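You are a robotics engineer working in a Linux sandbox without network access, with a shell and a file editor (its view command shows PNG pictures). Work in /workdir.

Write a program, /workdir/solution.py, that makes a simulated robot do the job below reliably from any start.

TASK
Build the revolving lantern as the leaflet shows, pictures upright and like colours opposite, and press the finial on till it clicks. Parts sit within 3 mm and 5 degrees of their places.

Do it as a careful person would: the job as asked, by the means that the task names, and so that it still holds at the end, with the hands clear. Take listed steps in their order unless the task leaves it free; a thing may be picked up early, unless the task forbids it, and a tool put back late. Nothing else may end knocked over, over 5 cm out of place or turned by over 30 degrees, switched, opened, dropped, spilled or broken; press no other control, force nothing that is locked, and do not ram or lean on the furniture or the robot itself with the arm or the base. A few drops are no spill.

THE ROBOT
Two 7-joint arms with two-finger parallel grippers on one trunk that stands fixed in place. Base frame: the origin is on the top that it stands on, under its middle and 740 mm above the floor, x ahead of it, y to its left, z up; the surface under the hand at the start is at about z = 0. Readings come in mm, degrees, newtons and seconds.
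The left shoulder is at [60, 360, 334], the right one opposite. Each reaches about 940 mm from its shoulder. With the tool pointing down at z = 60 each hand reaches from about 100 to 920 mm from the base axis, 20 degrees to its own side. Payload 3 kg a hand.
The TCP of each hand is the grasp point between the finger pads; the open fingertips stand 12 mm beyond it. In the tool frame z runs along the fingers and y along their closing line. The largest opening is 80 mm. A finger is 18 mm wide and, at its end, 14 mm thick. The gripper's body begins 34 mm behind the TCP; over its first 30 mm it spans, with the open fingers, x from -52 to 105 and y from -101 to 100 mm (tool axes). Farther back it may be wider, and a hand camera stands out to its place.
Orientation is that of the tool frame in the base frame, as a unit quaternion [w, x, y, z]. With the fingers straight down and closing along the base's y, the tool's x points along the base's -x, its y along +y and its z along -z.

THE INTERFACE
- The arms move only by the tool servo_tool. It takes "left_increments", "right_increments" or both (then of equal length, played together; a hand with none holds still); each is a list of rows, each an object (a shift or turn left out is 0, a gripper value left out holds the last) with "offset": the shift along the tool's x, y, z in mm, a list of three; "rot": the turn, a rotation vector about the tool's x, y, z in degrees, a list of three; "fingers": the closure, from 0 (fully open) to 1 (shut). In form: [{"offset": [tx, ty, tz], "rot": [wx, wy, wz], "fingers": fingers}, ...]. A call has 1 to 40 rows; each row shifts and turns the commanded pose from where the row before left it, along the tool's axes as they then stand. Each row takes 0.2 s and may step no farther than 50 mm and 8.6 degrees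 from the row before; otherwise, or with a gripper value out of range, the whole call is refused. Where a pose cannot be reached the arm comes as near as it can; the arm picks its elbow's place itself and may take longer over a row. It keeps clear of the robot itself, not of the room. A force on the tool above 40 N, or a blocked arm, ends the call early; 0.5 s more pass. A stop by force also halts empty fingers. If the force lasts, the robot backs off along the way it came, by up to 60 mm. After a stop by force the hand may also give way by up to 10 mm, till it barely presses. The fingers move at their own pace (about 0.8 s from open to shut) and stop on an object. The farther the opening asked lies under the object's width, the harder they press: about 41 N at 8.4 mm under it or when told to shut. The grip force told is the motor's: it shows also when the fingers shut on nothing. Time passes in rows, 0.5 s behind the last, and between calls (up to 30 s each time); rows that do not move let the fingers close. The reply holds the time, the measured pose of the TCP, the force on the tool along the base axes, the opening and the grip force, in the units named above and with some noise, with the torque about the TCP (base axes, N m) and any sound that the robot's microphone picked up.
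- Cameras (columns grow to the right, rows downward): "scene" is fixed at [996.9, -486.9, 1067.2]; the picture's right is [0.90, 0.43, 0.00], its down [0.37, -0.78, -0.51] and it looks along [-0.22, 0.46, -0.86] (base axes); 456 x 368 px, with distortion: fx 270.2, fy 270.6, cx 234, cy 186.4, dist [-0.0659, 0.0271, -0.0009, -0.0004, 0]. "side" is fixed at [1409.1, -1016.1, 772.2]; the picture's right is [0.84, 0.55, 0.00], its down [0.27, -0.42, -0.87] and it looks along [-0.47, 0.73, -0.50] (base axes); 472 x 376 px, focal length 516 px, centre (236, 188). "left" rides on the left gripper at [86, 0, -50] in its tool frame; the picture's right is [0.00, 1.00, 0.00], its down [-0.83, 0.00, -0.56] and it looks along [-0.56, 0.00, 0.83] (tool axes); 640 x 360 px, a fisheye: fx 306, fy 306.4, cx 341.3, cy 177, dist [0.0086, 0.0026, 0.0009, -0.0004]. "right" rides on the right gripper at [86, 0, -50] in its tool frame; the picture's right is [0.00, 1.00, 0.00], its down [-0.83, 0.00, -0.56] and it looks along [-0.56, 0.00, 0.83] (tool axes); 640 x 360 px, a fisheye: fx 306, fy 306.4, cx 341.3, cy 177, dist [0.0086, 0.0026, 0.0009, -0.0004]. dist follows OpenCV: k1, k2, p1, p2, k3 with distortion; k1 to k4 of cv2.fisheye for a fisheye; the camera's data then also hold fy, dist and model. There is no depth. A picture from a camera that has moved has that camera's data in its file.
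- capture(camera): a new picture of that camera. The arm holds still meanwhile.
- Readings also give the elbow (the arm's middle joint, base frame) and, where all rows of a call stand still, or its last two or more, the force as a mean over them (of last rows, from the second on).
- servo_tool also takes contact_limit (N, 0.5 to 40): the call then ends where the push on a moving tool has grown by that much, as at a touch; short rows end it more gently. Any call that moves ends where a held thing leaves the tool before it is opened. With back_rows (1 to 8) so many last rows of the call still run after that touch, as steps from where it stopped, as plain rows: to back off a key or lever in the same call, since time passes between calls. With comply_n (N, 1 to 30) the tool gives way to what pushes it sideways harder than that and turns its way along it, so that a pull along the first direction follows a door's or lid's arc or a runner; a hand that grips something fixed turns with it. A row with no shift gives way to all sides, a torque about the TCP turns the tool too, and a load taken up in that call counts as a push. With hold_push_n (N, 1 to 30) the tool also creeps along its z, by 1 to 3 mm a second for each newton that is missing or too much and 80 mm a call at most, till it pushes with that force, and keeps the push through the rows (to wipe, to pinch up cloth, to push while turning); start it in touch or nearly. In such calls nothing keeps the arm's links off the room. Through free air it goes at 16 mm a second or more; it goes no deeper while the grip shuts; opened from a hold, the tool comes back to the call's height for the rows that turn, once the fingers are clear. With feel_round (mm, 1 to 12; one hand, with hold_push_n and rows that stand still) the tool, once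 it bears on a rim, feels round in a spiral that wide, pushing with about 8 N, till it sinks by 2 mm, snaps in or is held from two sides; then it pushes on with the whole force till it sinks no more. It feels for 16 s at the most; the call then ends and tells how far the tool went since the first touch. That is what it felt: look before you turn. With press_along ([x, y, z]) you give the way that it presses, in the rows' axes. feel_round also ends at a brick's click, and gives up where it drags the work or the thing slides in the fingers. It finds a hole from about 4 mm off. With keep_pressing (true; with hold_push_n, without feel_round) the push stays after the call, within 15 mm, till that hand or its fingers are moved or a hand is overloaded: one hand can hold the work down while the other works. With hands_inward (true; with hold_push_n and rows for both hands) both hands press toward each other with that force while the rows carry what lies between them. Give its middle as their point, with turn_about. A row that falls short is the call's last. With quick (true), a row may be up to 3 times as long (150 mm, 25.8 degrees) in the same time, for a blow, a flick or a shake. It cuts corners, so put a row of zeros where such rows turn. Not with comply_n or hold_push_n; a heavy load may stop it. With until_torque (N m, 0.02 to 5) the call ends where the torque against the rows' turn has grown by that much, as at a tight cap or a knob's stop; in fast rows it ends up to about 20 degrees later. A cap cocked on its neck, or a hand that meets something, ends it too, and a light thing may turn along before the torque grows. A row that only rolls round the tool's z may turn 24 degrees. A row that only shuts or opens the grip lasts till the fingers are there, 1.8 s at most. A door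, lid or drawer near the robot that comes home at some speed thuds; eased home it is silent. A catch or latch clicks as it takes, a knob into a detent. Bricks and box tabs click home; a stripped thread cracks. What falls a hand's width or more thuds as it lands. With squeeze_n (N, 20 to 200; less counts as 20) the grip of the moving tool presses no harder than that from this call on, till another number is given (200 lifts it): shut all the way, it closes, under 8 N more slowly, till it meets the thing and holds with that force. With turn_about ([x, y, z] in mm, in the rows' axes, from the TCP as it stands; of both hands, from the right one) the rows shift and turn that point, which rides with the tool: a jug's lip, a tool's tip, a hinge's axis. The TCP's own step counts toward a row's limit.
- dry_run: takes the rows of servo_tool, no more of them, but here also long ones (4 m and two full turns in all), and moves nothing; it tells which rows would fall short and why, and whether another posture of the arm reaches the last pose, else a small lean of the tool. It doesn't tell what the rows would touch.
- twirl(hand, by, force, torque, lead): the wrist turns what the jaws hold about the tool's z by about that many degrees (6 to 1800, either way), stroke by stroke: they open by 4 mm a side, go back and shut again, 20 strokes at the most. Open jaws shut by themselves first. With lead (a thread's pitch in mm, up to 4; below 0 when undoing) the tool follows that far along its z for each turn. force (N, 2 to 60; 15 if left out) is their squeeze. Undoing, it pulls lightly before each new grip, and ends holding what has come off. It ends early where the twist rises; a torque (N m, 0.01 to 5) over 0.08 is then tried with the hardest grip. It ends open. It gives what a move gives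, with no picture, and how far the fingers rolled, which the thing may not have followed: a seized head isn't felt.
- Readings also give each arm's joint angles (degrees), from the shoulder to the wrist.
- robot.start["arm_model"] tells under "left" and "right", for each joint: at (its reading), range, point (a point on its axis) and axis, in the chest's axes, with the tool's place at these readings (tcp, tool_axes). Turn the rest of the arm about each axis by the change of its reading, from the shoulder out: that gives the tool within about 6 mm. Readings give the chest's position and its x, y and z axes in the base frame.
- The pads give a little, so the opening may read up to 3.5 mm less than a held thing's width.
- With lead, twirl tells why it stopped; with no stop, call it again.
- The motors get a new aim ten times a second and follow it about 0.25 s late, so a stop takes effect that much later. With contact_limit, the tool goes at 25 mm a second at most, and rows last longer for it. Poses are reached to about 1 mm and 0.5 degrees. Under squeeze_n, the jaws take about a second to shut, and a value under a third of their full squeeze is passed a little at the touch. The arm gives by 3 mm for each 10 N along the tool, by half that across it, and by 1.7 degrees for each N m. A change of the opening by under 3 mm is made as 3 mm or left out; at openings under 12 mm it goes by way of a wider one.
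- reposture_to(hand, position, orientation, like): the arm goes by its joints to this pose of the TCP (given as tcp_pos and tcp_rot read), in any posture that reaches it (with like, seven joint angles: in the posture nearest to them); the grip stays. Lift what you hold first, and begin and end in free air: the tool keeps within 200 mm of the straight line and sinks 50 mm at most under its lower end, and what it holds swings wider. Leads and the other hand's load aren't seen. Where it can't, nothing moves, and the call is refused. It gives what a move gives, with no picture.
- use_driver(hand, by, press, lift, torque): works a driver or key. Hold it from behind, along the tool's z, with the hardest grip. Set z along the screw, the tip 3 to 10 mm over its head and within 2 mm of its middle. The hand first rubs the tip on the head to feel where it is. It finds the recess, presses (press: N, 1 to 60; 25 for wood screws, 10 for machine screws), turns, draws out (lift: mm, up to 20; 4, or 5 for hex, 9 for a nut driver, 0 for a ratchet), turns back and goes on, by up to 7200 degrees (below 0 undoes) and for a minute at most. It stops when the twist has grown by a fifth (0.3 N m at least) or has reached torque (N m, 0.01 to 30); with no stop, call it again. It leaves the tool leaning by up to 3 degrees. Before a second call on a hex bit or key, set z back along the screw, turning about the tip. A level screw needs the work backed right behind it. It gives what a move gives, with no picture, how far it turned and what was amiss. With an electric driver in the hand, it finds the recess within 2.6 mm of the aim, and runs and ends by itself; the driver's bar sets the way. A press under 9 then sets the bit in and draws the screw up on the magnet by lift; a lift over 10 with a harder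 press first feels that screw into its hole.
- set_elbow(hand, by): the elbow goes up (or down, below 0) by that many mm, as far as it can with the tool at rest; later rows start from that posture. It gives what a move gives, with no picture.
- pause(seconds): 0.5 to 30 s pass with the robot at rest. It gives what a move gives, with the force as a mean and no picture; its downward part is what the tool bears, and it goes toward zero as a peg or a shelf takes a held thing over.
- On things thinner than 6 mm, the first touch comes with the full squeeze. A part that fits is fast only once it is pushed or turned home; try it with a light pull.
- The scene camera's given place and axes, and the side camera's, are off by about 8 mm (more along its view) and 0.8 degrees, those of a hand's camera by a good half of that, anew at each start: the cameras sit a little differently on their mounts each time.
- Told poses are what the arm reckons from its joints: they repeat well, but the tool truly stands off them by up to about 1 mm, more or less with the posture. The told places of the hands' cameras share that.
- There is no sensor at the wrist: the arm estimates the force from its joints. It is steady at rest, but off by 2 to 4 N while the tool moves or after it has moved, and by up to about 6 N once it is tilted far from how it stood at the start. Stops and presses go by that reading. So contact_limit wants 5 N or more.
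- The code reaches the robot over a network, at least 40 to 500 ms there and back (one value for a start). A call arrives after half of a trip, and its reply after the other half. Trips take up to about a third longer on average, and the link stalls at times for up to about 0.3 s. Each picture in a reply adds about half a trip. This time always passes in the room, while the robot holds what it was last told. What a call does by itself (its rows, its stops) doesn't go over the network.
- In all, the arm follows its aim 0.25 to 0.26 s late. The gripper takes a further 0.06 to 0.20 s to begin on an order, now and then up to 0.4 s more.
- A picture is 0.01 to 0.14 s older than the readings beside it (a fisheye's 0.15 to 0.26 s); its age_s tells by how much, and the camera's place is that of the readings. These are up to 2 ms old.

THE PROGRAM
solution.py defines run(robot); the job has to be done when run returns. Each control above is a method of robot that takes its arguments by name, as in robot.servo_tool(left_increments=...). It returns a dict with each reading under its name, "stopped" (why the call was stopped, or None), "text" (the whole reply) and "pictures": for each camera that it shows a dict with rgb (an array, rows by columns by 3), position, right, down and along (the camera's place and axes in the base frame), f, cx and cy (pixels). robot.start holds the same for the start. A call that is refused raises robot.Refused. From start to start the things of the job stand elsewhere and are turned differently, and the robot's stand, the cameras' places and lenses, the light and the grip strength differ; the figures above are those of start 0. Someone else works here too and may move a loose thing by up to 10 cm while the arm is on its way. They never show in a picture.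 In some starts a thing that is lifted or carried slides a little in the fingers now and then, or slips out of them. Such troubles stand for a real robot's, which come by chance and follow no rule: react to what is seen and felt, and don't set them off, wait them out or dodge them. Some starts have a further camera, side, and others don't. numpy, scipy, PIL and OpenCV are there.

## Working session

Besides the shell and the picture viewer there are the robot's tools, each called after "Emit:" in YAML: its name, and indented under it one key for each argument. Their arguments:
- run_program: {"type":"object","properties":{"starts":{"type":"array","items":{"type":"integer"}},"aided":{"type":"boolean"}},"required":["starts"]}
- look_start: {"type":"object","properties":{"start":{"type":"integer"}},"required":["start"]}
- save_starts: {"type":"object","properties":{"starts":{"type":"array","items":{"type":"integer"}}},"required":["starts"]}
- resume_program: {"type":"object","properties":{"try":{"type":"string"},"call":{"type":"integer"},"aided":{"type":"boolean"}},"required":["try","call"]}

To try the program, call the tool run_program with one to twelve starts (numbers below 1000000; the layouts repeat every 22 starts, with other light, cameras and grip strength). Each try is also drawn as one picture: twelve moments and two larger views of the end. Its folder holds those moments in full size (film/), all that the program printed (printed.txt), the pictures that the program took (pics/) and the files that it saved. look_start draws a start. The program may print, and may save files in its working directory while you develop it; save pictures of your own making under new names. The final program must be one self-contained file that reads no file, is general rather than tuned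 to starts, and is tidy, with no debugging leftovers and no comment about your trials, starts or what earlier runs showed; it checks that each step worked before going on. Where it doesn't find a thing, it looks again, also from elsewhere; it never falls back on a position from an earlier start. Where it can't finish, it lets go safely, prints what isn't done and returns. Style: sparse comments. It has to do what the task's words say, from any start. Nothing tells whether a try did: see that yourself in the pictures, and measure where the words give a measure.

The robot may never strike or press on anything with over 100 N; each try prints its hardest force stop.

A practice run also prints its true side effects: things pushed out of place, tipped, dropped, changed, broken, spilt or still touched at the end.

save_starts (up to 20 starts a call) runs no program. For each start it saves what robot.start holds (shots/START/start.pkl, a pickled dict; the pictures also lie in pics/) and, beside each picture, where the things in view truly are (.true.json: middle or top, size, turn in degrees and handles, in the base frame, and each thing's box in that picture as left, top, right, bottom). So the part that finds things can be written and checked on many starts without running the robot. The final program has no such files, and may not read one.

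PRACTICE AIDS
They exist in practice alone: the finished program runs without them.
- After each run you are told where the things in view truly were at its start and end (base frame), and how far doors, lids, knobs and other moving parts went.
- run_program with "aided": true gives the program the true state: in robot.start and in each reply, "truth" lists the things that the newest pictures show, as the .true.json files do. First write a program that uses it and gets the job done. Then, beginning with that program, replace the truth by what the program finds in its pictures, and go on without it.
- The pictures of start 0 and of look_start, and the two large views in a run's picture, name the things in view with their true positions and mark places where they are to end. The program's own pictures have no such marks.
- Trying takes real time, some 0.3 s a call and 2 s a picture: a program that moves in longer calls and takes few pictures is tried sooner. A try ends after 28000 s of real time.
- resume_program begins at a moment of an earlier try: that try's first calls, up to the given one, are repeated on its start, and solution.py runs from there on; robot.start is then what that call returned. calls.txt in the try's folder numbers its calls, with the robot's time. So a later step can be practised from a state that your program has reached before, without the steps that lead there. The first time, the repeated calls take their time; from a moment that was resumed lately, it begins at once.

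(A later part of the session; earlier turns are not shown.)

```bash
cd /workdir; cat src/k_planner.py src/l_rescue.py
```

```text
# ---------------------------------------------------------------- choosing what to do

Reach = namedtuple('Reach', 'scores grips starts')
Plan = namedtuple('Plan', 'score grasp seat start hope')
GOOD = .1
STAND_PLAY = 41.


def merit(plans):
    return np.prod([plan.score + .01 * plan.hope for plan in plans])


def outlook(kind):
    """Upright grips on the middle are best; a camera that leans over the fingers sees less of what they hold."""
    lean, aside = HANDLING[kind].grips[:, 0, 2:].T
    sight = np.exp(-(lean / np.where(lean > 0, .6, 1.1))**2 - (aside / 50)**2)
    return .3 + .7 * sight / sight.max()


def slides(balls, shift, others, room):
    """Whether balls can be moved by shift while they keep that much room, or as much as they have now."""
    path = balls + np.linspace(0, 1, int(np.linalg.norm(shift) / 8) + 2)[:, None, None] * np.r_[shift, 0]
    gaps = clearances(others, path, 20).min(1)
    return gaps.min() > min(room, gaps[0] - .5)


class Planner(Hands):
    def __init__(self, robot):
        super().__init__(robot)
        self.homes, self.unlucky = {}, []

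    def parts(self, kind):
        return sorted(name for name in self.scene.poses if kind_of(name) == kind)

    def waiting(self, kind):
        return [name for name in self.parts(kind) if self.scene.carriers.get(name) != 'base']

    def toppled(self, name):
        """Whether a part needs other grips than its usual ones; those of the finial are for when it lies."""
        if name == 'finial':
            return lean_of(self.scene.poses[name]) < 60
        return name in self.scene.fallen and kind_of(name) in ('spindle', 'post', 'panel')

    def finished(self, shift=0.):
        """The scene as it will be when only the finial is left, with the base shifted by so much."""
        scene = self.scene.copy()
        scene.move('base', moved(scene.poses['base'], shift))
        for kind, h in list(HANDLING.items())[:-1]:
            scene.poses.update(zip(self.parts(kind), level(scene.poses[h.support]) @ np.array(h.seats)))
        return scene

    def luck(self, hand, starts):
        """Postures like those in which a step has just failed count for less."""
        return np.prod([1 - .7 * np.exp(-dot(starts - q, starts - q) / .3) for side, q in self.unlucky if side == hand], 0)

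    def reach(self, hand, kind, poses, rise, solids, grips=None, ways=(), opening=None):
        """For a part at each pose and each grip: the score, the grip turned as is best, and the joints to start in."""
        h = HANDLING[kind]
        turned = turns(h.turns) @ h.grips[:, None] if grips is None else grips.reshape(len(grips), -1, 4, 4)
        tools = np.asarray(poses)[:, None, None] @ turned
        shape = tools.shape[:3]
        ways = [np.broadcast_to(np.reshape(way, (-1, 1, 1, 3)), shape + (3,)).reshape(-1, 3) for way in ways]
        scores, starts = rate(self.arms[hand], tools.reshape(-1, 4, 4), rise, ways, opening or h.opening, solids,
                              self.joints(hand))
        scores *= self.luck(hand, starts)
        at = (*np.indices(shape[:2]), scores.reshape(shape).argmax(2))
        return Reach(scores.reshape(shape)[at], turned[at[1:]], starts.reshape(shape + (7,))[at])

    def seatings(self, kind, scene):
        h = HANDLING[kind]
        seats = level(scene.poses[h.support]) @ np.array(h.seats)
        return [self.reach(hand, kind, seats, h.entry + 30, self.obstacles(scene=scene)) for hand in HANDS]

    def plans(self, name, poses, scene, seatings, but=()):
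        """The best plan for a part from each of the poses to each of its seats."""
        kind = kind_of(name)
        picks = [self.reach(hand, kind, poses, HOVER, self.obstacles([name, *but], scene)) for hand in HANDS]
        scores = np.stack([pick.scores[:, None] * place.scores for pick, place in zip(picks, seatings)], 2)
        scores *= outlook(kind)

        def best(i, seat):
            a, k = np.unravel_index(scores[i, seat].argmax(), scores.shape[2:])
            grasp = Grasp(HANDS[a], name, picks[a].grips[i, k], picks[a].starts[i, k])
            # It counts for a little if one end at least is within reach of a hand.
            hope = (max(r.scores[i].max() for r in picks) + .1) * (max(r.scores[seat].max() for r in seatings) + .1)
            return Plan(scores[i, seat, a, k], grasp, seat, seatings[a].starts[seat, k], hope)

        return [[best(i, seat) for seat in range(scores.shape[1])] for i in range(len(poses))]

    def prospects(self, name, poses, scene):
        plans = self.plans(name, poses, scene, self.seatings(kind_of(name), scene))
        return np.array([row[0].score for row in plans])

    def assign(self, kind, scene, seatings, but=()):
        """Shares the free seats out among the waiting parts of a kind, with like colours opposite."""
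        h, names = HANDLING[kind], [name for name in self.waiting(kind) if not self.toppled(name)]
        seats = (scene.poses[h.support] @ np.array(h.seats))[:, :3, 3]
        taken = {name: np.linalg.norm(seats - scene.poses[name][:3, 3], axis=1).argmin()
                 for name in self.parts(kind) if name not in self.waiting(kind)}
        table = [self.plans(name, [scene.poses[name]], scene, seatings, but)[0] for name in names]
        orders = itertools.permutations(set(range(len(seats))) - set(taken.values()))
        if kind == 'panel':
            orders = [order for order in orders if len({(seat + (name in self.scene.yellow)) % 2 for name, seat in
                                                        [*taken.items(), *zip(names, order)]}) == 1]
        return max(([row[seat] for row, seat in zip(table, order)] for order in orders), key=merit)

    def most_urgent(self, kind, plans):
        """The hardest of the good plans goes first, unless it gets easier once other parts are out of its way."""
        if max(plan.score for plan in plans) < GOOD:
            return max(plans, key=lambda plan: plan.score)
        alone = self.assign(kind, self.scene, self.seatings(kind, self.scene), self.waiting(kind))
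        return min([(a.score**3 / plan.score**2, plan) for a, plan in zip(alone, plans) if plan.score >= GOOD],
                   key=lambda option: option[0])[1]

    def shifts(self, whole, kind):
        """What it would do for the parts of a kind to slide a stand or the base this way or that."""
        scene, movers = self.scene, [whole] + self.scene.riders(whole)
        T, seatings = scene.poses[whole], self.seatings(kind, scene)
        empty = [stand for stand in SEATS if not scene.riders(stand)]
        balls = cover([s for name in movers for s in solids_of(name, scene.poses[name])])
        # A panel would slide along its slot.
        steps = grid([0], range(-80, 81, 8), [0]) if whole == 'panel stand' else grid(*[range(-72, 73, 18)] * 2, [0])
        for shift in steps @ T[:3, :3].T:
            if (np.linalg.norm((T - self.homes[whole])[:2, 3] + shift[:2]) < STAND_PLAY
                    and slides(balls, shift, scene.solids(movers + empty) + self.clutter, 4)):
                trial = scene.copy()
                trial.move(whole, moved(T, shift))
                plans = self.assign(kind, trial, self.seatings(kind, trial) if whole == 'base' else seatings)
                bump = 1 if slides(balls, shift, scene.solids(movers), 4) else .2
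                yield merit(plans) * bump * np.exp(-np.linalg.norm(shift) / 100), whole, shift

    def handle(self, names, shift):
        """The best grasp on one of the parts by which to drag what they stand in, with its score."""
        scene, kind, best = self.scene, kind_of(names[0]), (0, None)
        h, whole = HANDLING[kind], scene.carriers[names[0]]
        movers = [whole] + scene.riders(whole)
        middle = np.mean([scene.poses[name][:3, 3] for name in movers], 0)
        for hand, name, counter in itertools.product(HANDS, names, (1, 0) if kind == 'post' else (0,)):
            at = [scene.poses[name]]
            # A post is best turned as far as its hole allows, against the way that the whole would swing.
            swing = np.clip(np.cross(at[0][:3, 3] - middle, unit(shift))[2], -12, 12) * (kind == 'post')
            every = (pose(yaw=-swing * counter) @ turns(h.turns)[:, None] @ h.grips).reshape(-1, 4, 4)
            free = self.reach(hand, kind, at, HOVER, self.obstacles([name]), every)
            pull = self.reach(hand, kind, at, HOVER, self.obstacles(movers), every, [shift, shift + HOVER * UP])
            scores = np.minimum(free.scores, pull.scores)[0] * np.tile(outlook(kind), h.turns)
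            scores /= 1 + (swing * (1 - counter) / 8)**2
            k = scores.argmax()
            if scores[k] > best[0]:
                best = scores[k], Grasp(hand, name, every[k], pull.starts[0, k])
        return best

    def holds_on_finial(self, poses, scene):
        """For each hand, the ways to take the lying finial from any side; held by its ends it may squirt out."""
        across = .15 + .85 * np.cos(np.radians(LYING_SIDES[:, 0]))**2
        found = [self.reach(hand, 'finial', poses, HOVER, self.obstacles(['finial'], scene), LYING_GRIPS)
                 for hand in HANDS]
        return [(reach, reach.scores * across) for reach in found]

    def finial_in_reach(self, poses, scene):
        return np.max([scores.max(1) for _, scores in self.holds_on_finial(poses, scene)], 0)

    def strokes(self, name, worth):
        """Pushes that take a part to a better place: what each is worth, where the post starts, and its way."""
        T, others, found = self.scene.poses[name], self.scene.solids([name]) + self.clutter, []
        balls = cover(solids_of(name, T))
        middle = apply(T, middle_of(kind_of(name)))
        for heading in range(0, 360, 15):
            along, across = pose(yaw=heading)[:3, :2].T
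            ahead = balls[np.abs((middle - balls[:, :3]) @ across) < balls[:, 3] + 10]
            back = ((middle - ahead[:, :3]) @ along + ahead[:, 3]).max() + 13
            start = pose(*(middle - back * along)[:2], 2.5, heading)
            # It may stand on a leaflet's foot.
            start[2, 3] += 4.5 * (clearances(others, cover(solids_of('post', start))).min() < 4)
            post = cover(solids_of('post', start))
            for length in (20, 35, 55, 80, 110, 150):
                shift, way = length * along, (length + 5) * along
                if not (middle[0] + shift[0] < max(middle[0], 880) and clearances(others, post).min() > 2.5
                        and slides(balls, shift, others, 8) and slides(post, way, others, 4)):
                    break
                found.append((moved(T, shift), np.exp(-length / 100), start, way))
        if not found:
            raise Failed(f'the {name} is hemmed in')
        ends, shortness, starts, ways = (np.array(x) for x in zip(*found))
        values = worth(ends)
        return values * (values > GOOD) * shortness, starts, ways

    def sweeps(self, hand, strokes):
        values, starts, ways = strokes
        reach = self.reach(hand, 'post', starts, HOVER, self.obstacles(), ways=[ways, ways + HOVER * UP])
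        return reach._replace(scores=reach.scores * values[:, None])


# ---------------------------------------------------------------- parts that have toppled

def rim_grips(tips):
    """Grips on the four edges of a panel."""
    edges = [pose(z=54.5, pitch=90 * k) @ pose(z=-54.5 - 6.5 * (k % 2)) for k in range(4)]
    return np.vstack([edge @ grips(tips, range(-45, 46, 15), (-30, 0, 30)) for edge in edges])


def low_grips(heights, radius):
    """Slanting grips on a rod that lies on the table with its x down."""
    return np.array([tool_pose((radius - 1.5 - 12 * np.sin(np.radians(t)) - 9 * abs(np.cos(np.radians(t))), 0, z), 0, t, spin)
                     for z, t, spin in grid(heights, range(40, 141, 10), (0, 180))])


# The better grips come first; the finial needs these if it stands.
RESCUE = {'post': np.vstack([HANDLING['post'].grips[::2], low_grips((105, 85, 66), 8)]),
          'spindle': np.vstack([HANDLING['spindle'].grips[::2], low_grips((66, 40), 4.5)]),
          'panel': np.vstack([rim_grips(88), rim_grips(98)]),
          'finial': grips(5, range(-30, 31, 15))}
# Ways to a panel's edge (slant, opening, worth); one that is raised but little is scooped up by the lower finger.
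SCOOPS = [(np.eye(4), 32, 1), (np.eye(4), 15, .7)]
SCOOPS += [(pose(roll=side * slant) @ pose(y=side * 35), 80, 1 - slant / 80) for side, slant in grid((-1, 1), (15, 30, 45, 60))]


def guises(kind, T):
    return [T, upended(kind, T)] if kind == 'post' else [T]


class Rescuer(Planner):
    def outlets(self, hand, name, grips):
        """The free places for a part, and how well the hand gets to each with each of the grips."""
        kind, h = kind_of(name), HANDLING[kind_of(name)]
        places = [place for place in self.vacancies(name) if place[0] != 'light']
        seats = [level(self.scene.poses[support]) @ seat for support, seat in places]
        put = self.reach(hand, kind, seats, h.entry + 30, self.obstacles([name]), turns(h.turns) @ grips[:, None])
        # A post is best squared up in its stand first, and a panel is best not squeezed in between the others.
        liking = [.5 if (support in SEATS) == (kind == 'panel') else 1 for support, _ in places]
        # A panel that is held by its very rim hangs askew.
        return places, put._replace(scores=put.scores * np.c_[liking] * (kind != 'panel' or grips[:, 2, 3] < 105))

    def holds(self, hand, name, spare):
        """All grips on a toppled part and their worth; one that leads to no place should leave room for the other hand."""
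        h, grips = HANDLING[kind_of(name)], RESCUE[kind_of(name)]
        room = ramp(np.linalg.norm((grips - h.grips[len(h.grips) // 2])[:, :3, 3], axis=1), -10, 70)
        worth = np.maximum(self.outlets(hand, name, grips)[1].scores.max(0), spare * room) * np.linspace(1, .4, len(grips))
        return (turns(h.turns)[:, None] @ grips).reshape(-1, 4, 4), np.tile(worth, h.turns)

    def rescues(self, name, poses, solids):
        """For a toppled part at each of the poses: the best grasp, with its score and the pose that it refers to."""
        kind, best = kind_of(name), [(0, None, None)] * len(poses)
        ways = SCOOPS if kind == 'panel' else [(np.eye(4), HANDLING[kind].opening, 1)]
        for hand in HANDS:
            grips, worth = self.holds(hand, name, .3)
            for Ts, (slant, opening, liking) in itertools.product(guises(kind, np.array(poses)), ways):
                tools = (Ts[:, None] @ grips @ slant).reshape(-1, 4, 4)
                scores, starts = rate(self.arms[hand], tools, HOVER, [], opening, solids, self.joints(hand))
                scores *= liking * self.luck(hand, starts) * (tools[:, 2, 1] * slant[1, 3] >= .3 * abs(slant[1, 3]))
                for i, row in enumerate(scores.reshape(len(Ts), -1) * worth):
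                    k = row.argmax()
                    if row[k] > best[i][0]:
                        best[i] = row[k], Ts[i], Grasp(hand, name, grips[k] @ slant, starts[i * len(row) + k], slant, opening)
        return best

    def salvage(self, name):
        """Puts a part that has toppled into the lantern or back into its stand; tells whether it could."""
        score, T, grasp = self.rescues(name, [self.scene.poses[name]], self.obstacles())[0]
        log('SALVAGE', name, round(score, 3), grasp and (grasp.hand, grasp.opening, round(lean_of(grasp.slant)), v6(grasp.grip @ inv(grasp.slant)).round()))  #DEV
        if score:
            self.scene.poses[name] = T
            self.pick(grasp)
            self.deliver(grasp.hand)
        return score > 0

    def inspect(self, hand):
        """Shows the held part to the other hand's camera, to see how it has settled in the fingers."""
        other, load = OTHER[hand], self.loads[hand]
        self.approach(hand, self.posture(hand, MEETING, 0, 0, 0))
        self.travel(other, self.posture(other, MEETING + [0, -190, 70], 90, 35, 180))
        views, tool = [self.look(hand, past_load=False), self.look(other, settle=False)], self.tool(hand)
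        views[1].fingers, views[1].slack = views[1].fingers + views[0].fingers + placed(tool, PALM), 1.
        T, share = max((fit(views, LOOKS[kind_of(load.name)], tool @ pose(x, 0, z, pitch=turn) @ load.in_hand,
                            [4, .5, 4, 3, 6, 3], [], tool) for x, z, turn in grid(*[(0, -10, 10)] * 3)), key=lambda f: f[1])
        log('   INSPECT', round(share, 2), v6(inv(tool) @ T @ inv(load.in_hand)).round(1))  #DEV
        if share > .3:
            self.loads[hand] = load._replace(in_hand=inv(tool) @ T)

    def meeting(self, hand):
        """How the other hand best takes the held part over: the joints of this one, the part's pose and the grasp."""
        other, arm, load, best = OTHER[hand], self.arms[hand], self.loads[hand], (0, None)
        kind, (grips, worth) = kind_of(load.name), self.holds(other, load.name, .03)
        opening = HANDLING[kind].opening + 20
        for tilt, spin in grid(range(30, 106, 15), (0, 180)):
            q = self.posture(hand, MEETING, 90, tilt, spin)
            if np.isnan(q[0]):
                continue
            tool = arm.frames(q)[0, 7]
            solids = self.obstacles() + self.bulk(hand, q, 4, arm.hand_balls(opening)) + solids_of(load.name, tool @ load.in_hand)
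            for in_hand in guises(kind, load.in_hand):
                tools = tool @ in_hand @ grips
                scores, starts = rate(self.arms[other], tools @ pose(z=-100), 0, [100 * tools[:, :3, 2]], opening, solids,
                                      self.joints(other))
                k = (scores * worth).argmax()
                if scores[k] * worth[k] > best[0]:
                    best = scores[k] * worth[k], q, in_hand, Grasp(other, load.name, grips[k], starts[k], opening=opening)
        log('HANDOVER', round(best[0], 3), best[0] and v6(best[3].grip).round())  #DEV
        if not best[0]:
            raise Failed(f'the {kind} cannot be passed from hand to hand')
        return best[1:]

    def hand_over(self, hand):
        q, in_hand, grasp = self.meeting(hand)
        other, h = grasp.hand, HANDLING[kind_of(grasp.name)]
        self.approach(hand, q)
        self.fingers(other, grasp.opening)
        self.travel(other, grasp.start)
        T = self.tool(hand) @ in_hand
        self.glide(other, T @ grasp.grip @ pose(z=-30), 60)
        if not self.glide(other, T @ grasp.grip, 25, contact_limit=8):
            self.fingers(other, 0)
        taken = .55 * h.width < self.gap(other) < h.width + 3
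        if taken:
            self.loads[other], self.loads[hand] = self.loads[hand]._replace(in_hand=inv(self.tool(other)) @ T), None
        free = hand if taken else other
        self.fingers(free, grasp.opening)
        self.glide(free, self.tool(free) @ pose(z=-100), 60)
        if not taken:
            raise Failed(f'the {kind_of(grasp.name)} was missed')

    def deliver(self, hand):
        """Passes a part from hand to hand till it is so held that it can be put in a free place."""
        name = self.loads[hand].name
        for hand in (hand, OTHER[hand]) * 2:
            self.inspect(hand)
            places, put = self.outlets(hand, name, inv(self.loads[hand].in_hand)[None])
            k = put.scores.argmax()
            log('OUTLET', hand, places[k][0], round(put.scores[k, 0], 2))  #DEV
            if put.scores[k, 0] > GOOD / 3:
                self.approach(hand, put.starts[k, 0])
                return self.insert(hand, *places[k])
            self.hand_over(hand)
        raise Failed(f'the {kind_of(name)} cannot be held as it has to be')

    def put_back(self, hand):
        if self.loads[hand].name in self.scene.fallen and kind_of(self.loads[hand].name) in RESCUE:
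            return self.deliver(hand)
        super().put_back(hand)
```

```bash
cd /workdir; cat src/m_builder.py src/n_run.py
```

```text
# ---------------------------------------------------------------- building

class Builder(Rescuer):
    def pull(self, grasp, shift):
        hand, whole = grasp.hand, self.scene.carriers[grasp.name]
        self.grasp(grasp)
        before = self.tool(hand)
        self.nudge(hand, shift, 20, contact_limit=10)
        self.scene.move(whole, moved(self.scene.poses[whole], (self.tool(hand) - before)[:3, 3] * [1, 1, 0]))
        self.fingers(hand, HANDLING[kind_of(grasp.name)].opening)
        self.nudge(hand, HOVER * UP, 60)
        self.locate(hand, grasp.name)

    def drag(self, kind, plans):
        """Slides a stand or the base a little, by a part in it, so that more parts of the kind can be built in."""
        options = [option for whole in (kind + ' stand', 'base') for option in self.shifts(whole, kind)]
        for value, whole, shift in sorted(options, key=lambda option: -option[0]):
            if value < 2 * merit(plans):
                break
            names = [name for name in self.scene.riders(whole) if kind_of(name) == ('post' if whole == 'base' else kind)]
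            score, grasp = self.handle(names, shift) if names else (0, None)
            if score > GOOD:
                log('DRAG', whole, grasp.name, grasp.hand, shift.round(), round(value, 3), round(merit(plans), 3), round(score, 2))  #DEV
                if whole == 'base' and self.bring_out_finial(shift):
                    return True
                self.pull(grasp, shift)
                if whole == 'base':
                    # A second grip sets the post square again.
                    self.pull(self.handle([grasp.name], 0 * UP)[1] or grasp, 0 * UP)
                return True
        return False

    def rake(self, name, worth):
        """Pushes a low part that the hands cannot get at, with a post, to a place of more worth."""
        posts = [post for post in self.parts('post') if len(self.waiting('panel')) == 4 and not self.toppled(post)]
        strokes, options = self.strokes(name, worth), [(0, None, None)]
        for hand in HANDS:
            sweeps = self.sweeps(hand, strokes).scores.max(0)
            for post in posts:
                pick = self.reach(hand, 'post', [self.scene.poses[post]], HOVER, self.obstacles([post]))
                scores = sweeps * pick.scores[0] * outlook('post')
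                k = scores.argmax()
                options.append((scores[k], k, Grasp(hand, post, pick.grips[0, k], pick.starts[0, k])))
        score, k, grasp = max(options, key=lambda option: option[0])
        log('RAKE', name, score, grasp and grasp[:2], k)  #DEV
        if score < .01:
            return False
        hand = grasp.hand
        self.pick(grasp)
        for _ in range(4):
            sweeps = self.sweeps(hand, strokes)
            i = sweeps.scores[:, k].argmax()
            if not sweeps.scores[i, k]:
                break
            start = strokes[1][i] @ sweeps.grips[i, k]
            log('STROKE', strokes[0][i], sweeps.scores[i, k], strokes[1][i][:3, 3], strokes[2][i])  #DEV
            self.approach(hand, sweeps.starts[i, k])
            self.glide(hand, start, 25, contact_limit=6)
            self.nudge(hand, strokes[2][i], 15, contact_limit=8)
            self.nudge(hand, -3 * unit(strokes[2][i]), 15)
            self.nudge(hand, HOVER * UP, 60)
            self.scene.move(name, moved(self.scene.poses[name], strokes[2][i] - 5 * unit(strokes[2][i])))
            self.seek(name, hand)
            if worth([self.scene.poses[name]])[0] > GOOD:
                break
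            strokes = self.strokes(name, worth)
        self.put_back(hand)
        return True

    def regrip(self, hand):
        """Takes the spindle deeper, down to the palm, while the other hand holds it by its collar."""
        other, load, arm = OTHER[hand], self.loads[hand], self.arms[hand]
        tilt = np.degrees(np.arcsin(load.in_hand[0, 2]))
        self.fingers(other, 36)
        self.travel(hand, self.posture(hand, MEETING, -90, tilt, 0))
        self.travel(other, self.posture(other, MEETING - 140 * UP, 90, 95, 180))
        self.measure_load(hand, [self.look(hand, past_load=False)])
        T = self.held(hand) @ pose(yaw=-yaw_of(self.held(hand)) - 90 * arm.side)
        self.glide(other, T @ tool_pose((0, 0, 17), 0, 95, 180), 25, contact_limit=8)
        self.fingers(other, 0)
        log('NOTE helper', self.gap(other), self.force(other), self.force(hand))  #DEV
        if 11 < self.gap(other) < 17:
            self.fingers(hand, 20)
            self.glide(hand, T @ tool_pose((0, 0, 56), 0), 25, contact_limit=8)
            self.nudge(hand, -18 * T[:3, 2], 5, contact_limit=5)
            self.fingers(hand, 0)
            log('NOTE deep', (inv(T) @ self.tool(hand))[:3, 3], self.force(other), self.force(hand))  #DEV
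            self.loads[hand] = load._replace(in_hand=inv(self.tool(hand)) @ T)
        self.fingers(other, 36)
        self.nudge(other, -80 * UP, 60)
        self.park(other)
        seat, grip = level(self.scene.poses['light']) @ HANDLING['spindle'].seats[0], inv(self.loads[hand].in_hand)
        reach = self.reach(hand, 'spindle', [seat], 42, self.obstacles(), turns(ROUND) @ grip)
        log('NOTE onward', reach.scores.max().round(2))  #DEV
        if not reach.scores.any():
            raise Failed('the light is out of reach')
        return reach.starts[0, reach.scores.argmax()]

    def carry_finial(self, finished):
        """Lays the finial down where and how it can be taken for the last step."""
        T = self.scene.poses['finial']
        taken = self.scene.solids(['finial']) + self.clutter + solids_of('frame', self.homes['frame'])
        spots = grid(range(550, 851, 30), range(-450, 451, 30), [10], [0])
        spots = spots[clearances(taken, spots) > 48]
        poses = np.array([pose(x, y) @ turn @ FINIAL_REST for x, y, _, _ in spots for turn in turns(ROUND)])
        values = self.prospects('finial', poses, finished).reshape(len(spots), ROUND)
        values = np.prod([np.roll(values, k, 1) for k in (-1, 0, 1)], 0).ravel()**(1 / 3)
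        # Failing that, it goes where the other hand can take it over.
        shared = [self.reach(hand, 'finial', poses, HOVER, self.obstacles(['finial'], finished),
                             np.array([lying_grip(0, 0), lying_grip(180, 0)])).scores.max(1) for hand in HANDS]
        values = np.maximum(values, .3 * np.min(shared, 0) + .002)
        options = [(0, None, None, None)]
        for hand, (pick, scores) in zip(HANDS, self.holds_on_finial([T], self.scene)):
            ks = np.argsort(-scores[0])[:min(16, (scores > 0).sum())]
            if len(ks):
                put = self.reach(hand, 'finial', poses, HOVER, self.obstacles(['finial']), LYING_GRIPS[ks])
                total = values[:, None] * put.scores * scores[0, ks]**2
                i, j = np.unravel_index(total.argmax(), total.shape)
                grasp = Grasp(hand, 'finial', LYING_GRIPS[ks[j]], pick.starts[0, ks[j]])
                options.append((total[i, j], grasp, poses[i], put.starts[i, j]))
                log('   carry option', hand, LYING_SIDES[ks[j]], scores[0, ks[j]], put.scores[i, j], values[i], poses[i][:2, 3], yaw_of(poses[i] @ inv(FINIAL_REST)))  #DEV
        score, grasp, spot, start = max(options, key=lambda option: option[0])
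        if not score:
            return False
        self.pick(grasp)
        self.travel(grasp.hand, start)
        self.set_down(grasp.hand, spot)
        self.locate(grasp.hand, 'finial')
        return True

    def bring_out_finial(self, shift=0.):
        """Fetches the finial early if it would be hard to get at once the lantern stands."""
        def now_and_later():
            return [self.finial_in_reach([self.scene.poses['finial']], scene)[0]
                    for scene in (self.scene, self.finished(shift))]

        if max(now_and_later()) < 2.5 * GOOD:
            self.rake('finial', lambda poses: self.finial_in_reach(poses, self.scene) / 2.5)
        now, later = now_and_later()
        log('FINIAL', round(now, 2), round(later, 2))  #DEV
        return later < min(.6, .75 * now) and self.carry_finial(self.finished(shift))

    def dislodge(self, name):
        """Pushes a toppled part to where it can be taken."""
        return self.rake(name, lambda poses: 5 * np.array([r[0] for r in self.rescues(name, poses, self.obstacles([name]))]))

    def make_room(self, kind, plans):
        if kind in ('post', 'panel'):
            return self.drag(kind, plans)
        if kind == 'finial':
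            return self.carry_finial(self.scene)
        return kind in LOOSE and self.rake(kind, lambda poses: self.prospects(kind, poses, self.scene))

    def add(self, kind):
        """Builds in one part of that kind, after making room if need be."""
        for tries_left in (4, 3, 2, 1, 0):
            self.scene.straighten()
            toppled = list(filter(self.toppled, self.waiting(kind)))
            if any(map(self.salvage, toppled)):
                return
            if toppled == self.waiting(kind):
                if not (tries_left and self.dislodge(toppled[0])):
                    raise Lost(f'the {kind} lies where it cannot be taken')
                continue
            plans = self.assign(kind, self.scene, self.seatings(kind, self.scene))
            log('PLANS', [(p.grasp.name, p.grasp.hand[0], p.seat, round(float(p.score), 2)) for p in plans])  #DEV
            if min(p.score for p in plans) > (GOOD if kind == 'light' else 2.5 * GOOD) or not tries_left or not self.make_room(kind, plans):
                break
        plan = self.most_urgent(kind, plans)
        hand, h = plan.grasp.hand, HANDLING[kind]
        if not plan.score:
            raise Failed(f'the {kind} is out of reach')
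        log('JOB', plan.grasp.name, hand, plan.seat, round(plan.score, 2), 'tilt', round(np.degrees(np.arcsin(-inv(plan.grasp.grip)[0, 2]))))  #DEV
        self.pick(plan.grasp)
        self.travel(hand, self.regrip(hand) if kind == 'spindle' else plan.start)
        self.insert(hand, h.support, h.seats[plan.seat])

    def recover(self, trouble):
        """Frees the hands, and looks for what went missing."""
        low = min(HANDS, key=lambda hand: self.tool(hand)[2, 3])
        if not self.loads[low]:
            self.fingers(low, min(self.gap(low) + 12, 80))
        self.nudge(low, np.clip(260 - self.tool(low)[2, 3], 0, 50) * UP, 40)
        if isinstance(trouble, Missing):
            self.seek(trouble.name, low)
            self.homes[trouble.name] = self.scene.poses[trouble.name]
        for hand in HANDS:
            if self.loads[hand]:
                self.put_back(hand)

    def persist(self, action, *arguments):
        trouble, self.unlucky = None, []
        for _ in range(8):
            try:
                if trouble:
                    self.recover(trouble)
                if action == self.add and not self.waiting(*arguments):
                    return
                return action(*arguments)
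            except Lost:
                raise
            except Failed as failure:
                log('TROUBLE', failure)  #DEV
                trouble = failure
                self.unlucky += self.aims.items()
        raise trouble

    def begin(self):
        views = self.get_bearings()
        self.homes = dict(self.scene.poses)
        self.scene.yellow = set(sorted(self.parts('panel'), key=lambda panel: self.scene.yellowness(panel, views))[2:])

    def build(self):
        for kind in HANDLING:
            if kind != 'finial' and self.waiting(kind):
                self.persist(self.bring_out_finial)
            while self.waiting(kind):
                self.persist(self.add, kind)
                checkpoint(self, f'{kind}{len(self.waiting(kind))}')  #DEV

    def withdraw(self):
        """Sets down what the hands still hold, and takes them out of the way."""
        for hand in HANDS:
            for action in (self.put_back, self.lower, self.park):
                try:
                    if self.loads[hand] or action == self.park:
                        action(hand)
                except Failed as failure:
                    print(failure)

    def lower(self, hand):
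        self.nudge(hand, -self.tool(hand)[2, 3] * UP, 25, contact_limit=6)
        self.release(hand, self.held(hand))


def run(robot):
    builder = Builder(robot)
    try:
        builder.begin()
        builder.build()
        print('The lantern is built.')
    except Failed as failure:
        left = [kind for kind in HANDLING if builder.waiting(kind) or not builder.parts(kind)]
        print(f'Not finished, since {failure}. Not built in: {", ".join(left)}.')
    finally:
        builder.withdraw()
```

```bash
cd /workdir; cat dev/data.py | head -60; cat src/f_fit.py; sed -n 1,200p src/e_find.py
```

```text
import glob,os,pickle,numpy as np
from sol import *
def rundir(s): return [d for d in sorted(glob.glob(f'/workdir/runs/0[01][069]_start{s}')) if os.path.exists(d+'/log.pkl')][-1]
CAM=np.eye(4); CAM[:3,3]=86,0,-50
def survey(s,run=None):
    run=run or rundir(s); L=pickle.load(open(run+'/log.pkl','rb')); V=[]
    for tag,h,r in L:
        if not h: continue
        p=r['pictures'][h]
        a=np.radians(34.25); C=CAM.copy(); C[:3,:3]=np.array([[0,1,0],[-np.cos(a),0,-np.sin(a)],[-np.sin(a),0,np.cos(a)]]).T
        v=View(p,h,np.eye(4),80); v=View(p,h,v.told@inv(C),80); V.append(v)
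    fn=run+'/M2.pkl'
    if os.path.exists(fn): M=pickle.load(open(fn,'rb'))
    else: M=calibrate(V); pickle.dump(M,open(fn,'wb'))
    g=np.array([128.]*3)
    for v in V: v.pose=v.told@M[v.hand]; g=v.balance(g)
    return V


# ---------------------------------------------------------------- fitting outlines

GLOSSY = ('lacquer', 'maroon', 'slit')


def edges(solid, eye, step):
    """Points and directions along the lines that can form a solid's outline from the eye."""
    half, e, lines = solid.half, apply(inv(solid.pose), eye), []

    def line(middle, axis):
        n = int(np.sqrt(24 * half[axis] / step))
        t = (np.arange(n)[:, None] + .5) / max(n, 1) * 2 - 1
        lines.append((middle + t * half * np.eye(3)[axis], np.tile(np.eye(3)[axis], (n, 1))))

    def ring(middle, u, v, r):
        n = int(np.clip(12 * np.sqrt(r / step), 12, 90))
        c, s = circle(1, n).T[:, :, None]
        lines.append((middle + r * (c * u + s * v), c * v - s * u))

    if solid.paint == 'line':
        line(np.zeros(3), half.argmax())
    elif solid.form == 'box':
        for axis, a, b in itertools.product(range(3), (-1, 1), (-1, 1)):
            corner = np.insert([a, b], axis, 0) * half
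            if (corner * (e - corner) > 0).sum() in (1, 1 + (solid.paint in GLOSSY)):
                line(corner, axis)
    elif solid.form == 'rod':
        for z in (-half[2], half[2]):
            ring(z * UP, *np.eye(3)[:2], half[0])
        spread = np.arccos(min(1, half[0] / np.hypot(*e[:2])))
        for a in np.arctan2(e[1], e[0]) + np.array([-spread, spread]):
            line(half * [np.cos(a), np.sin(a), 0], 2)
    else:
        u, k = unit(np.cross(e, [.3, .5, .8])), half[0]**2 / (e @ e)
        ring(k * e, u, np.cross(unit(e), u), half[0] * np.sqrt(1 - k))
    points, directions = (np.vstack(x) for x in zip(*lines or [(np.zeros((0, 3)),) * 2]))
    return apply(solid.pose, points), directions @ solid.pose[:3, :3].T


def paints_hit(solids, eye, rays):
    """Distances to the solids, and the paint that each ray meets; glossy ones do not show at a grazing angle."""
    hits = cast(solids, eye, rays)
    first = np.where(np.isfinite(hits.min(0)), hits.argmin(0), -1)
    seen = np.array([s.paint or '' for s in solids] + [''])[first]
    for i in set(first[np.isin(seen, GLOSSY)]):
        s, at = solids[i], np.flatnonzero(first == i)
        face = (np.abs(apply(inv(s.pose), eye + rays[at] * hits[i, at, None])) - s.half).argmax(1)
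        seen[at[(np.abs(dot(rays[at], s.pose[:3, :3].T[face])) < .36) & (s.form == 'box')]] = ''
    return hits, seen


def visible_outline(view, own, others):
    """Where a part's paints should end in a view: points, pixels, outward normals and paints."""
    step = max(1., np.linalg.norm(own[0].pose[:3, 3] - view.eye) / 100)
    unclear = (None, 'vague') if step < 1.3 else (None, 'vague', 'slit')
    pieces = [edges(s, view.eye, step) + (s.paint,) for s in own if s.paint not in unclear]
    points, directions = (np.vstack([p[i] for p in pieces]) for i in (0, 1))
    paints = np.concatenate([[p[2]] * len(p[0]) for p in pieces])
    pixels = view.project(points)
    normals = unit(view.project(points + .1 * directions) - pixels) @ [[0, 1], [-1, 0]]
    keep = view.shows(pixels, 6)
    points, pixels, normals, paints = points[keep], pixels[keep], normals[keep], paints[keep]
    distance, sides = np.linalg.norm(points - view.eye, axis=1), []
    for side in (-1, 1):
        rays = view.rays(pixels + side * 1.2 * normals)
        hits, seen = paints_hit(own + view.fingers + others, view.eye, rays)
        sides.append((seen, hits.min(0) - distance, hits[len(own):].min(0) - distance))
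    seen, depths, other_depths = np.array([s[0] for s in sides]), *np.array([s[1:] for s in sides]).swapaxes(0, 1)
    in_a, in_b = seen == paints
    inner, outer = np.where(in_a, depths, depths[::-1])
    keep = (in_a != in_b) & (np.abs(inner) < 12) & (outer > -6) & (seen != 'vague').all(0)
    keep |= (paints == 'line') & (np.abs(depths) < 3).all(0) & (np.abs(np.minimum(depths, 9).sum(0)) < 1)
    keep &= other_depths.min(0) > -4
    return points[keep], pixels[keep], (normals * np.where(in_a, 1, -1)[:, None])[keep], paints[keep]


def trace(view, pixels, normals, paints, reach):
    """How far outward from the pixels each paint ends, or a dark line runs, in the picture, and how surely."""
    steps = np.arange(-reach - 2, reach + 2.1, .5)
    lines = pixels[:, None] + steps[:, None] * normals[:, None]
    sideways = normals[:, None] @ [[0, 1], [-1, 0]]
    colours = np.mean([view.read(view.image, lines + k * sideways) for k in (-1, 0, 1)], 0)
    steep = np.linalg.norm(colours[:, 2:] - colours[:, :-2], axis=2)[:, 2:-2]
    green = colours[paints == 'line', :, 1]
    steep[paints == 'line'] = np.maximum(np.minimum(green[:, :-6], green[:, 6:]) - green[:, 3:-3], 0)
    before, peak, after = steep[:, :-2], steep[:, 1:-1], steep[:, 2:]
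    gate = np.ones_like(peak)
    for paint in set(paints) - {'line'}:
        like = likeness(paint, colours[paints == paint])
        gate[paints == paint] = like[:, :-8] * (1 - (0 if paint == 'paper' else .9) * like[:, 8:])
    sure = gate * ramp(peak, .01, .08) * ((peak >= before) & (peak > after))
    best = (sure * np.sqrt(peak) * np.exp(-.7 * (steps[4:-4] / reach)**2)).argmax(1)
    at = np.arange(len(pixels)), best
    between = (before[at] - after[at]) / np.minimum(before[at] - 2 * peak[at] + after[at], -1e-6) / 4
    return steps[4:-4][best] + np.clip(between, -.25, .25), sure[at]


def leverage(T, points, gradients):
    """Change of the residuals with a small twist of the frame T."""
    g = gradients @ T[:3, :3]
    return np.hstack([g, np.radians(np.cross(apply(inv(T), points), g))])


def outline_terms(view, own, others, reach):
    points, pixels, normals, paints = visible_outline(view, own, others)
    if not len(points):
        return points, points, *np.zeros((3, 0))
    gradients = np.stack([dot(view.project(points + .1 * e) - pixels, normals) * 10 for e in np.eye(3)], 1)
    # From close by, the shapes are less exact than the pixels.
    grain = np.maximum(1, .4 * np.linalg.norm(gradients, axis=1))
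    offsets, sure = trace(view, pixels, normals, paints, round(reach * np.median(grain)))
    return points, gradients / grain[:, None], offsets / grain, sure, paints != 'line'


def robust_solve(J, offsets, sure, prior, stiffness, reach):
    """The step that explains the offsets best; outliers count less and less."""
    x = np.zeros(J.shape[1])
    for scale in np.geomspace(reach, max(.5, reach / 5), 8):
        w = sure / (1 + ((offsets - J @ x) / scale)**2)**2
        x = np.linalg.solve(J.T * w @ J + np.diag(stiffness), J.T * w @ offsets - stiffness * prior)
    return x


def fit(views, shape, T, spread, others, pivot=None, reaches=(8, 4, 2)):
    """The pose of a part that matches its outline in the views, and the share of it that is found there.

    spread tells how far the part may be off T, as shifts and turns in the frame pivot."""
    pivot = T if pivot is None else pivot
    # Beside the pose, each view has a shift of its own, and a width by which the paints spill over their edges.
    stiffness = np.maximum(np.r_[spread, np.ravel([[v.slack] * 3 + [.4] for v in views])], 1e-3)**-2
    total = np.zeros(len(stiffness))
    for reach in reaches:
        frame, own = pivot @ twist(total[:6]), total[6:].reshape(-1, 4)
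        terms = [outline_terms(v, placed(moved(frame @ inv(pivot) @ T, shift), shape), others, reach)
                 for v, shift in zip(views, own[:, :3])]
        points, gradients, offsets, sure, spills = (np.concatenate(x) for x in zip(*terms))
        if len(points) < 6:
            return T, 0.
        counts = [len(t[0]) for t in terms]
        weights = np.minimum(1, 80 / np.repeat(counts, counts))
        J = np.c_[leverage(frame, points, gradients), block_diag(*[np.c_[t[1], t[4]] for t in terms])]
        offsets = offsets - spills * np.repeat(own[:, 3], counts)
        step = robust_solve(J, offsets, sure * weights, total, stiffness, reach)
        total += step
    share = weights @ (np.minimum(1, 2 * sure) * (np.abs(offsets - J @ step) < 1)) / max(weights.sum(), 20)
    return pivot @ twist(total[:6]) @ inv(pivot) @ T, float(share)


# ---------------------------------------------------------------- finding parts

def spots(paint, weight, z, points):
    return [(paint, z, x, y, weight / len(points)) for x, y in points]


def circle(r, n=12, x=0.):
    a = np.arange(n) * 2 * np.pi / n
    return np.c_[x + r * np.cos(a), r * np.sin(a)]


def outline(hx, hy, n=5):
    t = np.linspace(-.85, .85, n)
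    return np.vstack([grid(t * hx, (-hy, hy)), grid((-hx, hx), t * hy)])


# Turns to try, and the colours expected (weight over 0) or not (under 0) around a part on the table.
PROBES = {
    'base': (range(0, 90, 5), spots('red', .5, 18, outline(63, 63)) + spots('red', .5, 18, outline(30, 30, 3))
             + spots('red', -.7, 18, outline(82, 82))),
    'frame': (range(0, 90, 5), spots('red', .5, 24, outline(62, 62)) + spots('red', .5, 24, outline(43, 43))
              + spots('red', -.6, 24, outline(82, 82)) + spots('red', -.6, 24, outline(15, 15, 2))),
    'roof': (range(0, 90, 5), spots('green', .7, 12, outline(57, 57)) + spots('red', .3, 54, circle(7, 6))
             + spots('green', -.7, 12, outline(71, 71))),
    'light': ([0], spots('cream', 1, 18, np.vstack([circle(9), circle(16)])) + spots('cream', -1, 18, circle(27))),
    'drum': ([0], spots('fan', .7, 54, circle(24, 17)) + spots('red', .5, 72, circle(3, 4))
             + spots('fan', -.5, 54, circle(41, 17))),
    'finial': (range(0, 360, 15), spots('wood', .5, 10, circle(7, 8)) + spots('wood', .5, 6, circle(3.5, 6, 13))
               + spots('wood', -.8, 10, circle(28, 16, 4)) + spots('wood', -.4, 10, circle(15, 8)[2:7])
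               + spots('red', -1, 10, circle(16, 8, 4)) + spots('green', -1, 10, circle(16, 8, 4))),
    'post stand': (range(0, 360, 3), spots('wood', .7, 18, outline(94, 24, 7))
                   + spots('wood', .3, 120, grid(POST_SLOTS, [0])) + spots('wood', -.7, 18, outline(110, 40, 7))),
    'panel stand': (range(0, 180, 4), spots('print', .4, 110, grid((-40, -20, 0, 20, 40), PANEL_SLOTS))
                    + spots('print', .6, 54, grid((-40, -20, 0, 20, 40), PANEL_SLOTS))
                    + spots('print', -.7, 110, outline(60, 68)) + spots('red', -.5, 18, outline(30, 36))),
    'leaflet': (np.arange(-21, 21.1, 1.5), [p for inset, weight in ((6, .5), (-6, -.5)) for p in
                spots('white', weight, 2, grid([96 - inset], np.linspace(-200, 200, 21)))
                + spots('white', weight, 2, grid(range(-10, 91, 10), (inset - 210, 210 - inset)))]),
}


TINTS = {'light': 'cream', 'spindle': 'wood', 'drum': 'fan', 'post': 'wood', 'panel': 'pink', 'frame': 'red',
         'roof': 'green', 'finial': 'wood'}


class Maps:
    """Several views laid over each other on level planes."""
    CELL, MARGIN = 2, 130

    def __init__(self, views, solids, x_range=(440, 960), y_range=(-720, 1000)):
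        self.views, self.solids, self.layers = views, solids, {}
        self.xs, self.ys = (np.arange(*r, self.CELL, dtype=np.float32) for r in (x_range, y_range))
        self.depths, self.proofs = [], []
        for v in views:
            pixels = np.stack(np.meshgrid(*(np.arange(0, n + 4, 4.) for n in v.size)), -1)
            rays = v.rays(pixels)
            hits = cast(v.fingers + solids, v.eye, rays.reshape(-1, 3)).reshape(-1, *pixels.shape[:2])
            depth, wooden = hits.min(0), np.array([s.paint == 'wood' for s in v.fingers + solids])[hits.argmin(0)]
            self.depths.append(np.where(v.shows(pixels), np.minimum(depth, 650), 0).astype(np.float32))
            ahead = v.eye[0] - v.eye[2] * rays[..., 0] / np.minimum(rays[..., 2], -.01)
            proof = np.where(np.isfinite(depth), .35 * ~wooden, (ahead > 480) & (ahead < 930))
            self.proofs.append(cv2.erode(proof.astype(np.float32), None))

    def plane(self, z):
        """For each view, where it shows the cells at a height, and how much it counts there."""
        points = np.stack(np.meshgrid(self.xs, self.ys, [z]), -1)[:, :, 0]
        for v, depth in zip(self.views, self.depths):
            pixels, distance = v.project(points).astype(np.float32), np.linalg.norm(points - v.eye, axis=-1)
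            weight = (v.read(depth, pixels / 4) > distance - 5) * np.minimum(300 / distance, 1)
            yield pixels, weight.astype(np.float32)

    def layer(self, paint, z):
        if (paint, z) not in self.layers:
            total = weights = 0
            for v, (pixels, weight) in zip(self.views, self.plane(z)):
                like = v.read(likeness(paint, v.image).astype(np.float32), pixels)
                total, weights = total + like * weight, weights + weight
            self.layers[paint, z] = np.pad(cv2.GaussianBlur(total / (weights + .1), (0, 0), .8), self.MARGIN)
        return self.layers[paint, z]

    def clutter(self):
        """Low blocks wherever something coloured shows beside the known things."""
        layer = self.layer('colour', 10)[self.MARGIN:-self.MARGIN, self.MARGIN:-self.MARGIN]
        rows, columns = np.nonzero(cv2.erode(layer, np.ones((3, 3))) > .6)
        points = np.c_[self.xs[columns], self.ys[rows], np.full((len(rows), 2), [10, 0])]
        cells = np.unique(np.rint(points[clearances(self.solids, points) > 9, :2] / 16), axis=0) * 16
        return [box(10, 10, 0, 10, x, y) for x, y in cells]

    def find(self, kind, count=1, floor=0, apart=40):
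        """The best places for a part that stands upright at a height, as (score, pose)."""
        yaws, probes = PROBES[kind]
        best = np.full((len(self.ys), len(self.xs)), -9, np.float32)
        turn = np.zeros_like(best)
        for yaw in yaws:
            score, R = np.zeros_like(best), pose(yaw=yaw)[:2, :2]
            for paint, z, x, y, weight in probes:
                i, j = np.rint(R @ [x, y] / self.CELL).astype(int) + self.MARGIN
                score = cv2.scaleAdd(self.layer(paint, floor + z)[j:j + len(self.ys), i:i + len(self.xs)], weight, score)
            turn[score > best] = yaw
            best = np.maximum(best, score)
        found = []
        for _ in range(count):
            j, i = np.unravel_index(best.argmax(), best.shape)
            found.append((float(best[j, i]), pose(self.xs[i], self.ys[j], floor, turn[j, i])))
            best[np.hypot(self.xs - self.xs[i], self.ys[:, None] - self.ys[j]) < apart] = -9
        return found

    def find_panels(self, tint):
        """Poses of panels that would show as the largest patches of a tint."""
        corners = np.array([(-48, 0, 0), (48, 0, 0), (48, 109, 0), (-48, 109, 0)], float)
        for v in self.views:
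            mask = cv2.morphologyEx(np.uint8(likeness(tint, v.image) > .5), cv2.MORPH_CLOSE, np.ones((7, 7)))
            for patch in sorted(cv2.findContours(mask, cv2.RETR_EXTERNAL, cv2.CHAIN_APPROX_NONE)[0], key=cv2.contourArea)[-2:]:
                rays = v.local_rays(patch[:, 0])
                hull = cv2.convexHull(np.float32(rays[:, :2] / rays[:, 2:]))
                quad = next(q for slack in np.geomspace(.005, 9, 60) if len(q := cv2.approxPolyDP(hull, slack, True)) < 5)
                for turn in range(2 * (len(quad) == 4 and cv2.contourArea(patch) > 600)):
                    _, turns, shifts, _ = cv2.solvePnPGeneric(corners, np.roll(quad, turn, 0), np.eye(3), None,
                                                              flags=cv2.SOLVEPNP_IPPE)
                    for r, t in zip(turns, shifts):
                        yield v.pose @ twist(np.r_[t[:, 0], np.degrees(r[:, 0])]) @ pose(roll=-90)

    def unexplained(self, paint, heights):
        """How surely each cell (x, y, z) holds a paint; it proves most where the bare table should show."""
        likes, space = [likeness(paint, v.image).astype(np.float32) for v in self.views], []
        for z in heights:
            total = weights = 0
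            for v, like, proof, (pixels, weight) in zip(self.views, likes, self.proofs, self.plane(z)):
                like = v.read(like, pixels)
                weight = weight * (1 - like * (1 - v.read(proof, pixels / 4)))
                total, weights = total + like * weight, weights + weight
            space.append((total / (weights + .6 + z / 200)).T**2)
        return np.pad(np.stack(space, -1), 1)

    def find_fallen(self, kind, tint, count=16):
        """The best poses for a part at any slant, as (score, pose): random ones are bred to fill its paint."""
        space, middle = self.unexplained(tint, range(0, 190, self.CELL)), middle_of(kind)
        corner, random = np.array([self.xs[0], self.ys[0], 0]) - self.CELL, np.random.default_rng(0)
        cells = np.argwhere(space > .02)
        space[tuple(cells.T)] *= clearances(self.solids, np.c_[corner + self.CELL * cells, np.ones(len(cells))], 2) > 0
        points = middle + random.uniform(-85, 85, (200000, 3))
        tinted = [s for s in SHAPES[kind] if s.paint not in (None, 'red', 'maroon', 'gold')]
        gaps = clearances(tinted, np.c_[points, np.zeros(len(points))])
        inside = random.permutation(points[np.argsort(gaps)[:max(40, (gaps < 0).sum())]])
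        probes = np.vstack([inside[:40], points[(gaps > 7) & (gaps < 10)][:40]]) - middle

        def scores(R, t):
            at = np.rint((probes @ R.as_matrix().transpose(0, 2, 1) + t[:, None] - corner) / self.CELL).astype(int)
            return space[tuple(np.clip(at, 0, np.array(space.shape) - 1).T)].T @ np.repeat([1, -.8], 40) / 40

        if not space.any():
            return []
        odds = space[tuple(cells.T)].astype(float)**2 + 1e-9
        t = corner + self.CELL * random.choice(cells, 200 * 300, p=odds / odds.sum()).astype(float)
        R = Rotation.from_quat(random.normal(size=(len(t), 4)))
        best = np.argsort(-np.concatenate([scores(R[k], t[k]) for k in np.split(np.arange(len(t)), 20)]))[:200]
        R, t = R[best], t[best]
        for spread in np.geomspace(8, .7, 16):
            each, jitter = np.repeat(np.arange(len(t)), 30), random.normal(0, spread, (len(t) * 30, 6))
            jitter[::30] = 0
            R, t = Rotation.from_rotvec(1.3 * jitter[:, 3:], degrees=True) * R[each], t[each] + jitter[:, :3]
            values = scores(R, t).reshape(-1, 30)
            best = 30 * np.arange(len(values)) + values.argmax(1)
            R, t = R[best], t[best]
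        found = []
        for k in np.argsort(-values.max(1)):
            T = twist(np.r_[t[k], R[k].as_rotvec(degrees=True)]) @ moved(np.eye(4), -middle)
            if all(np.abs(apply(T - other, [middle, 2 * middle])).max() > 7 for _, other in found):
                found.append((values[k].max(), T))
        return found[:count]
```

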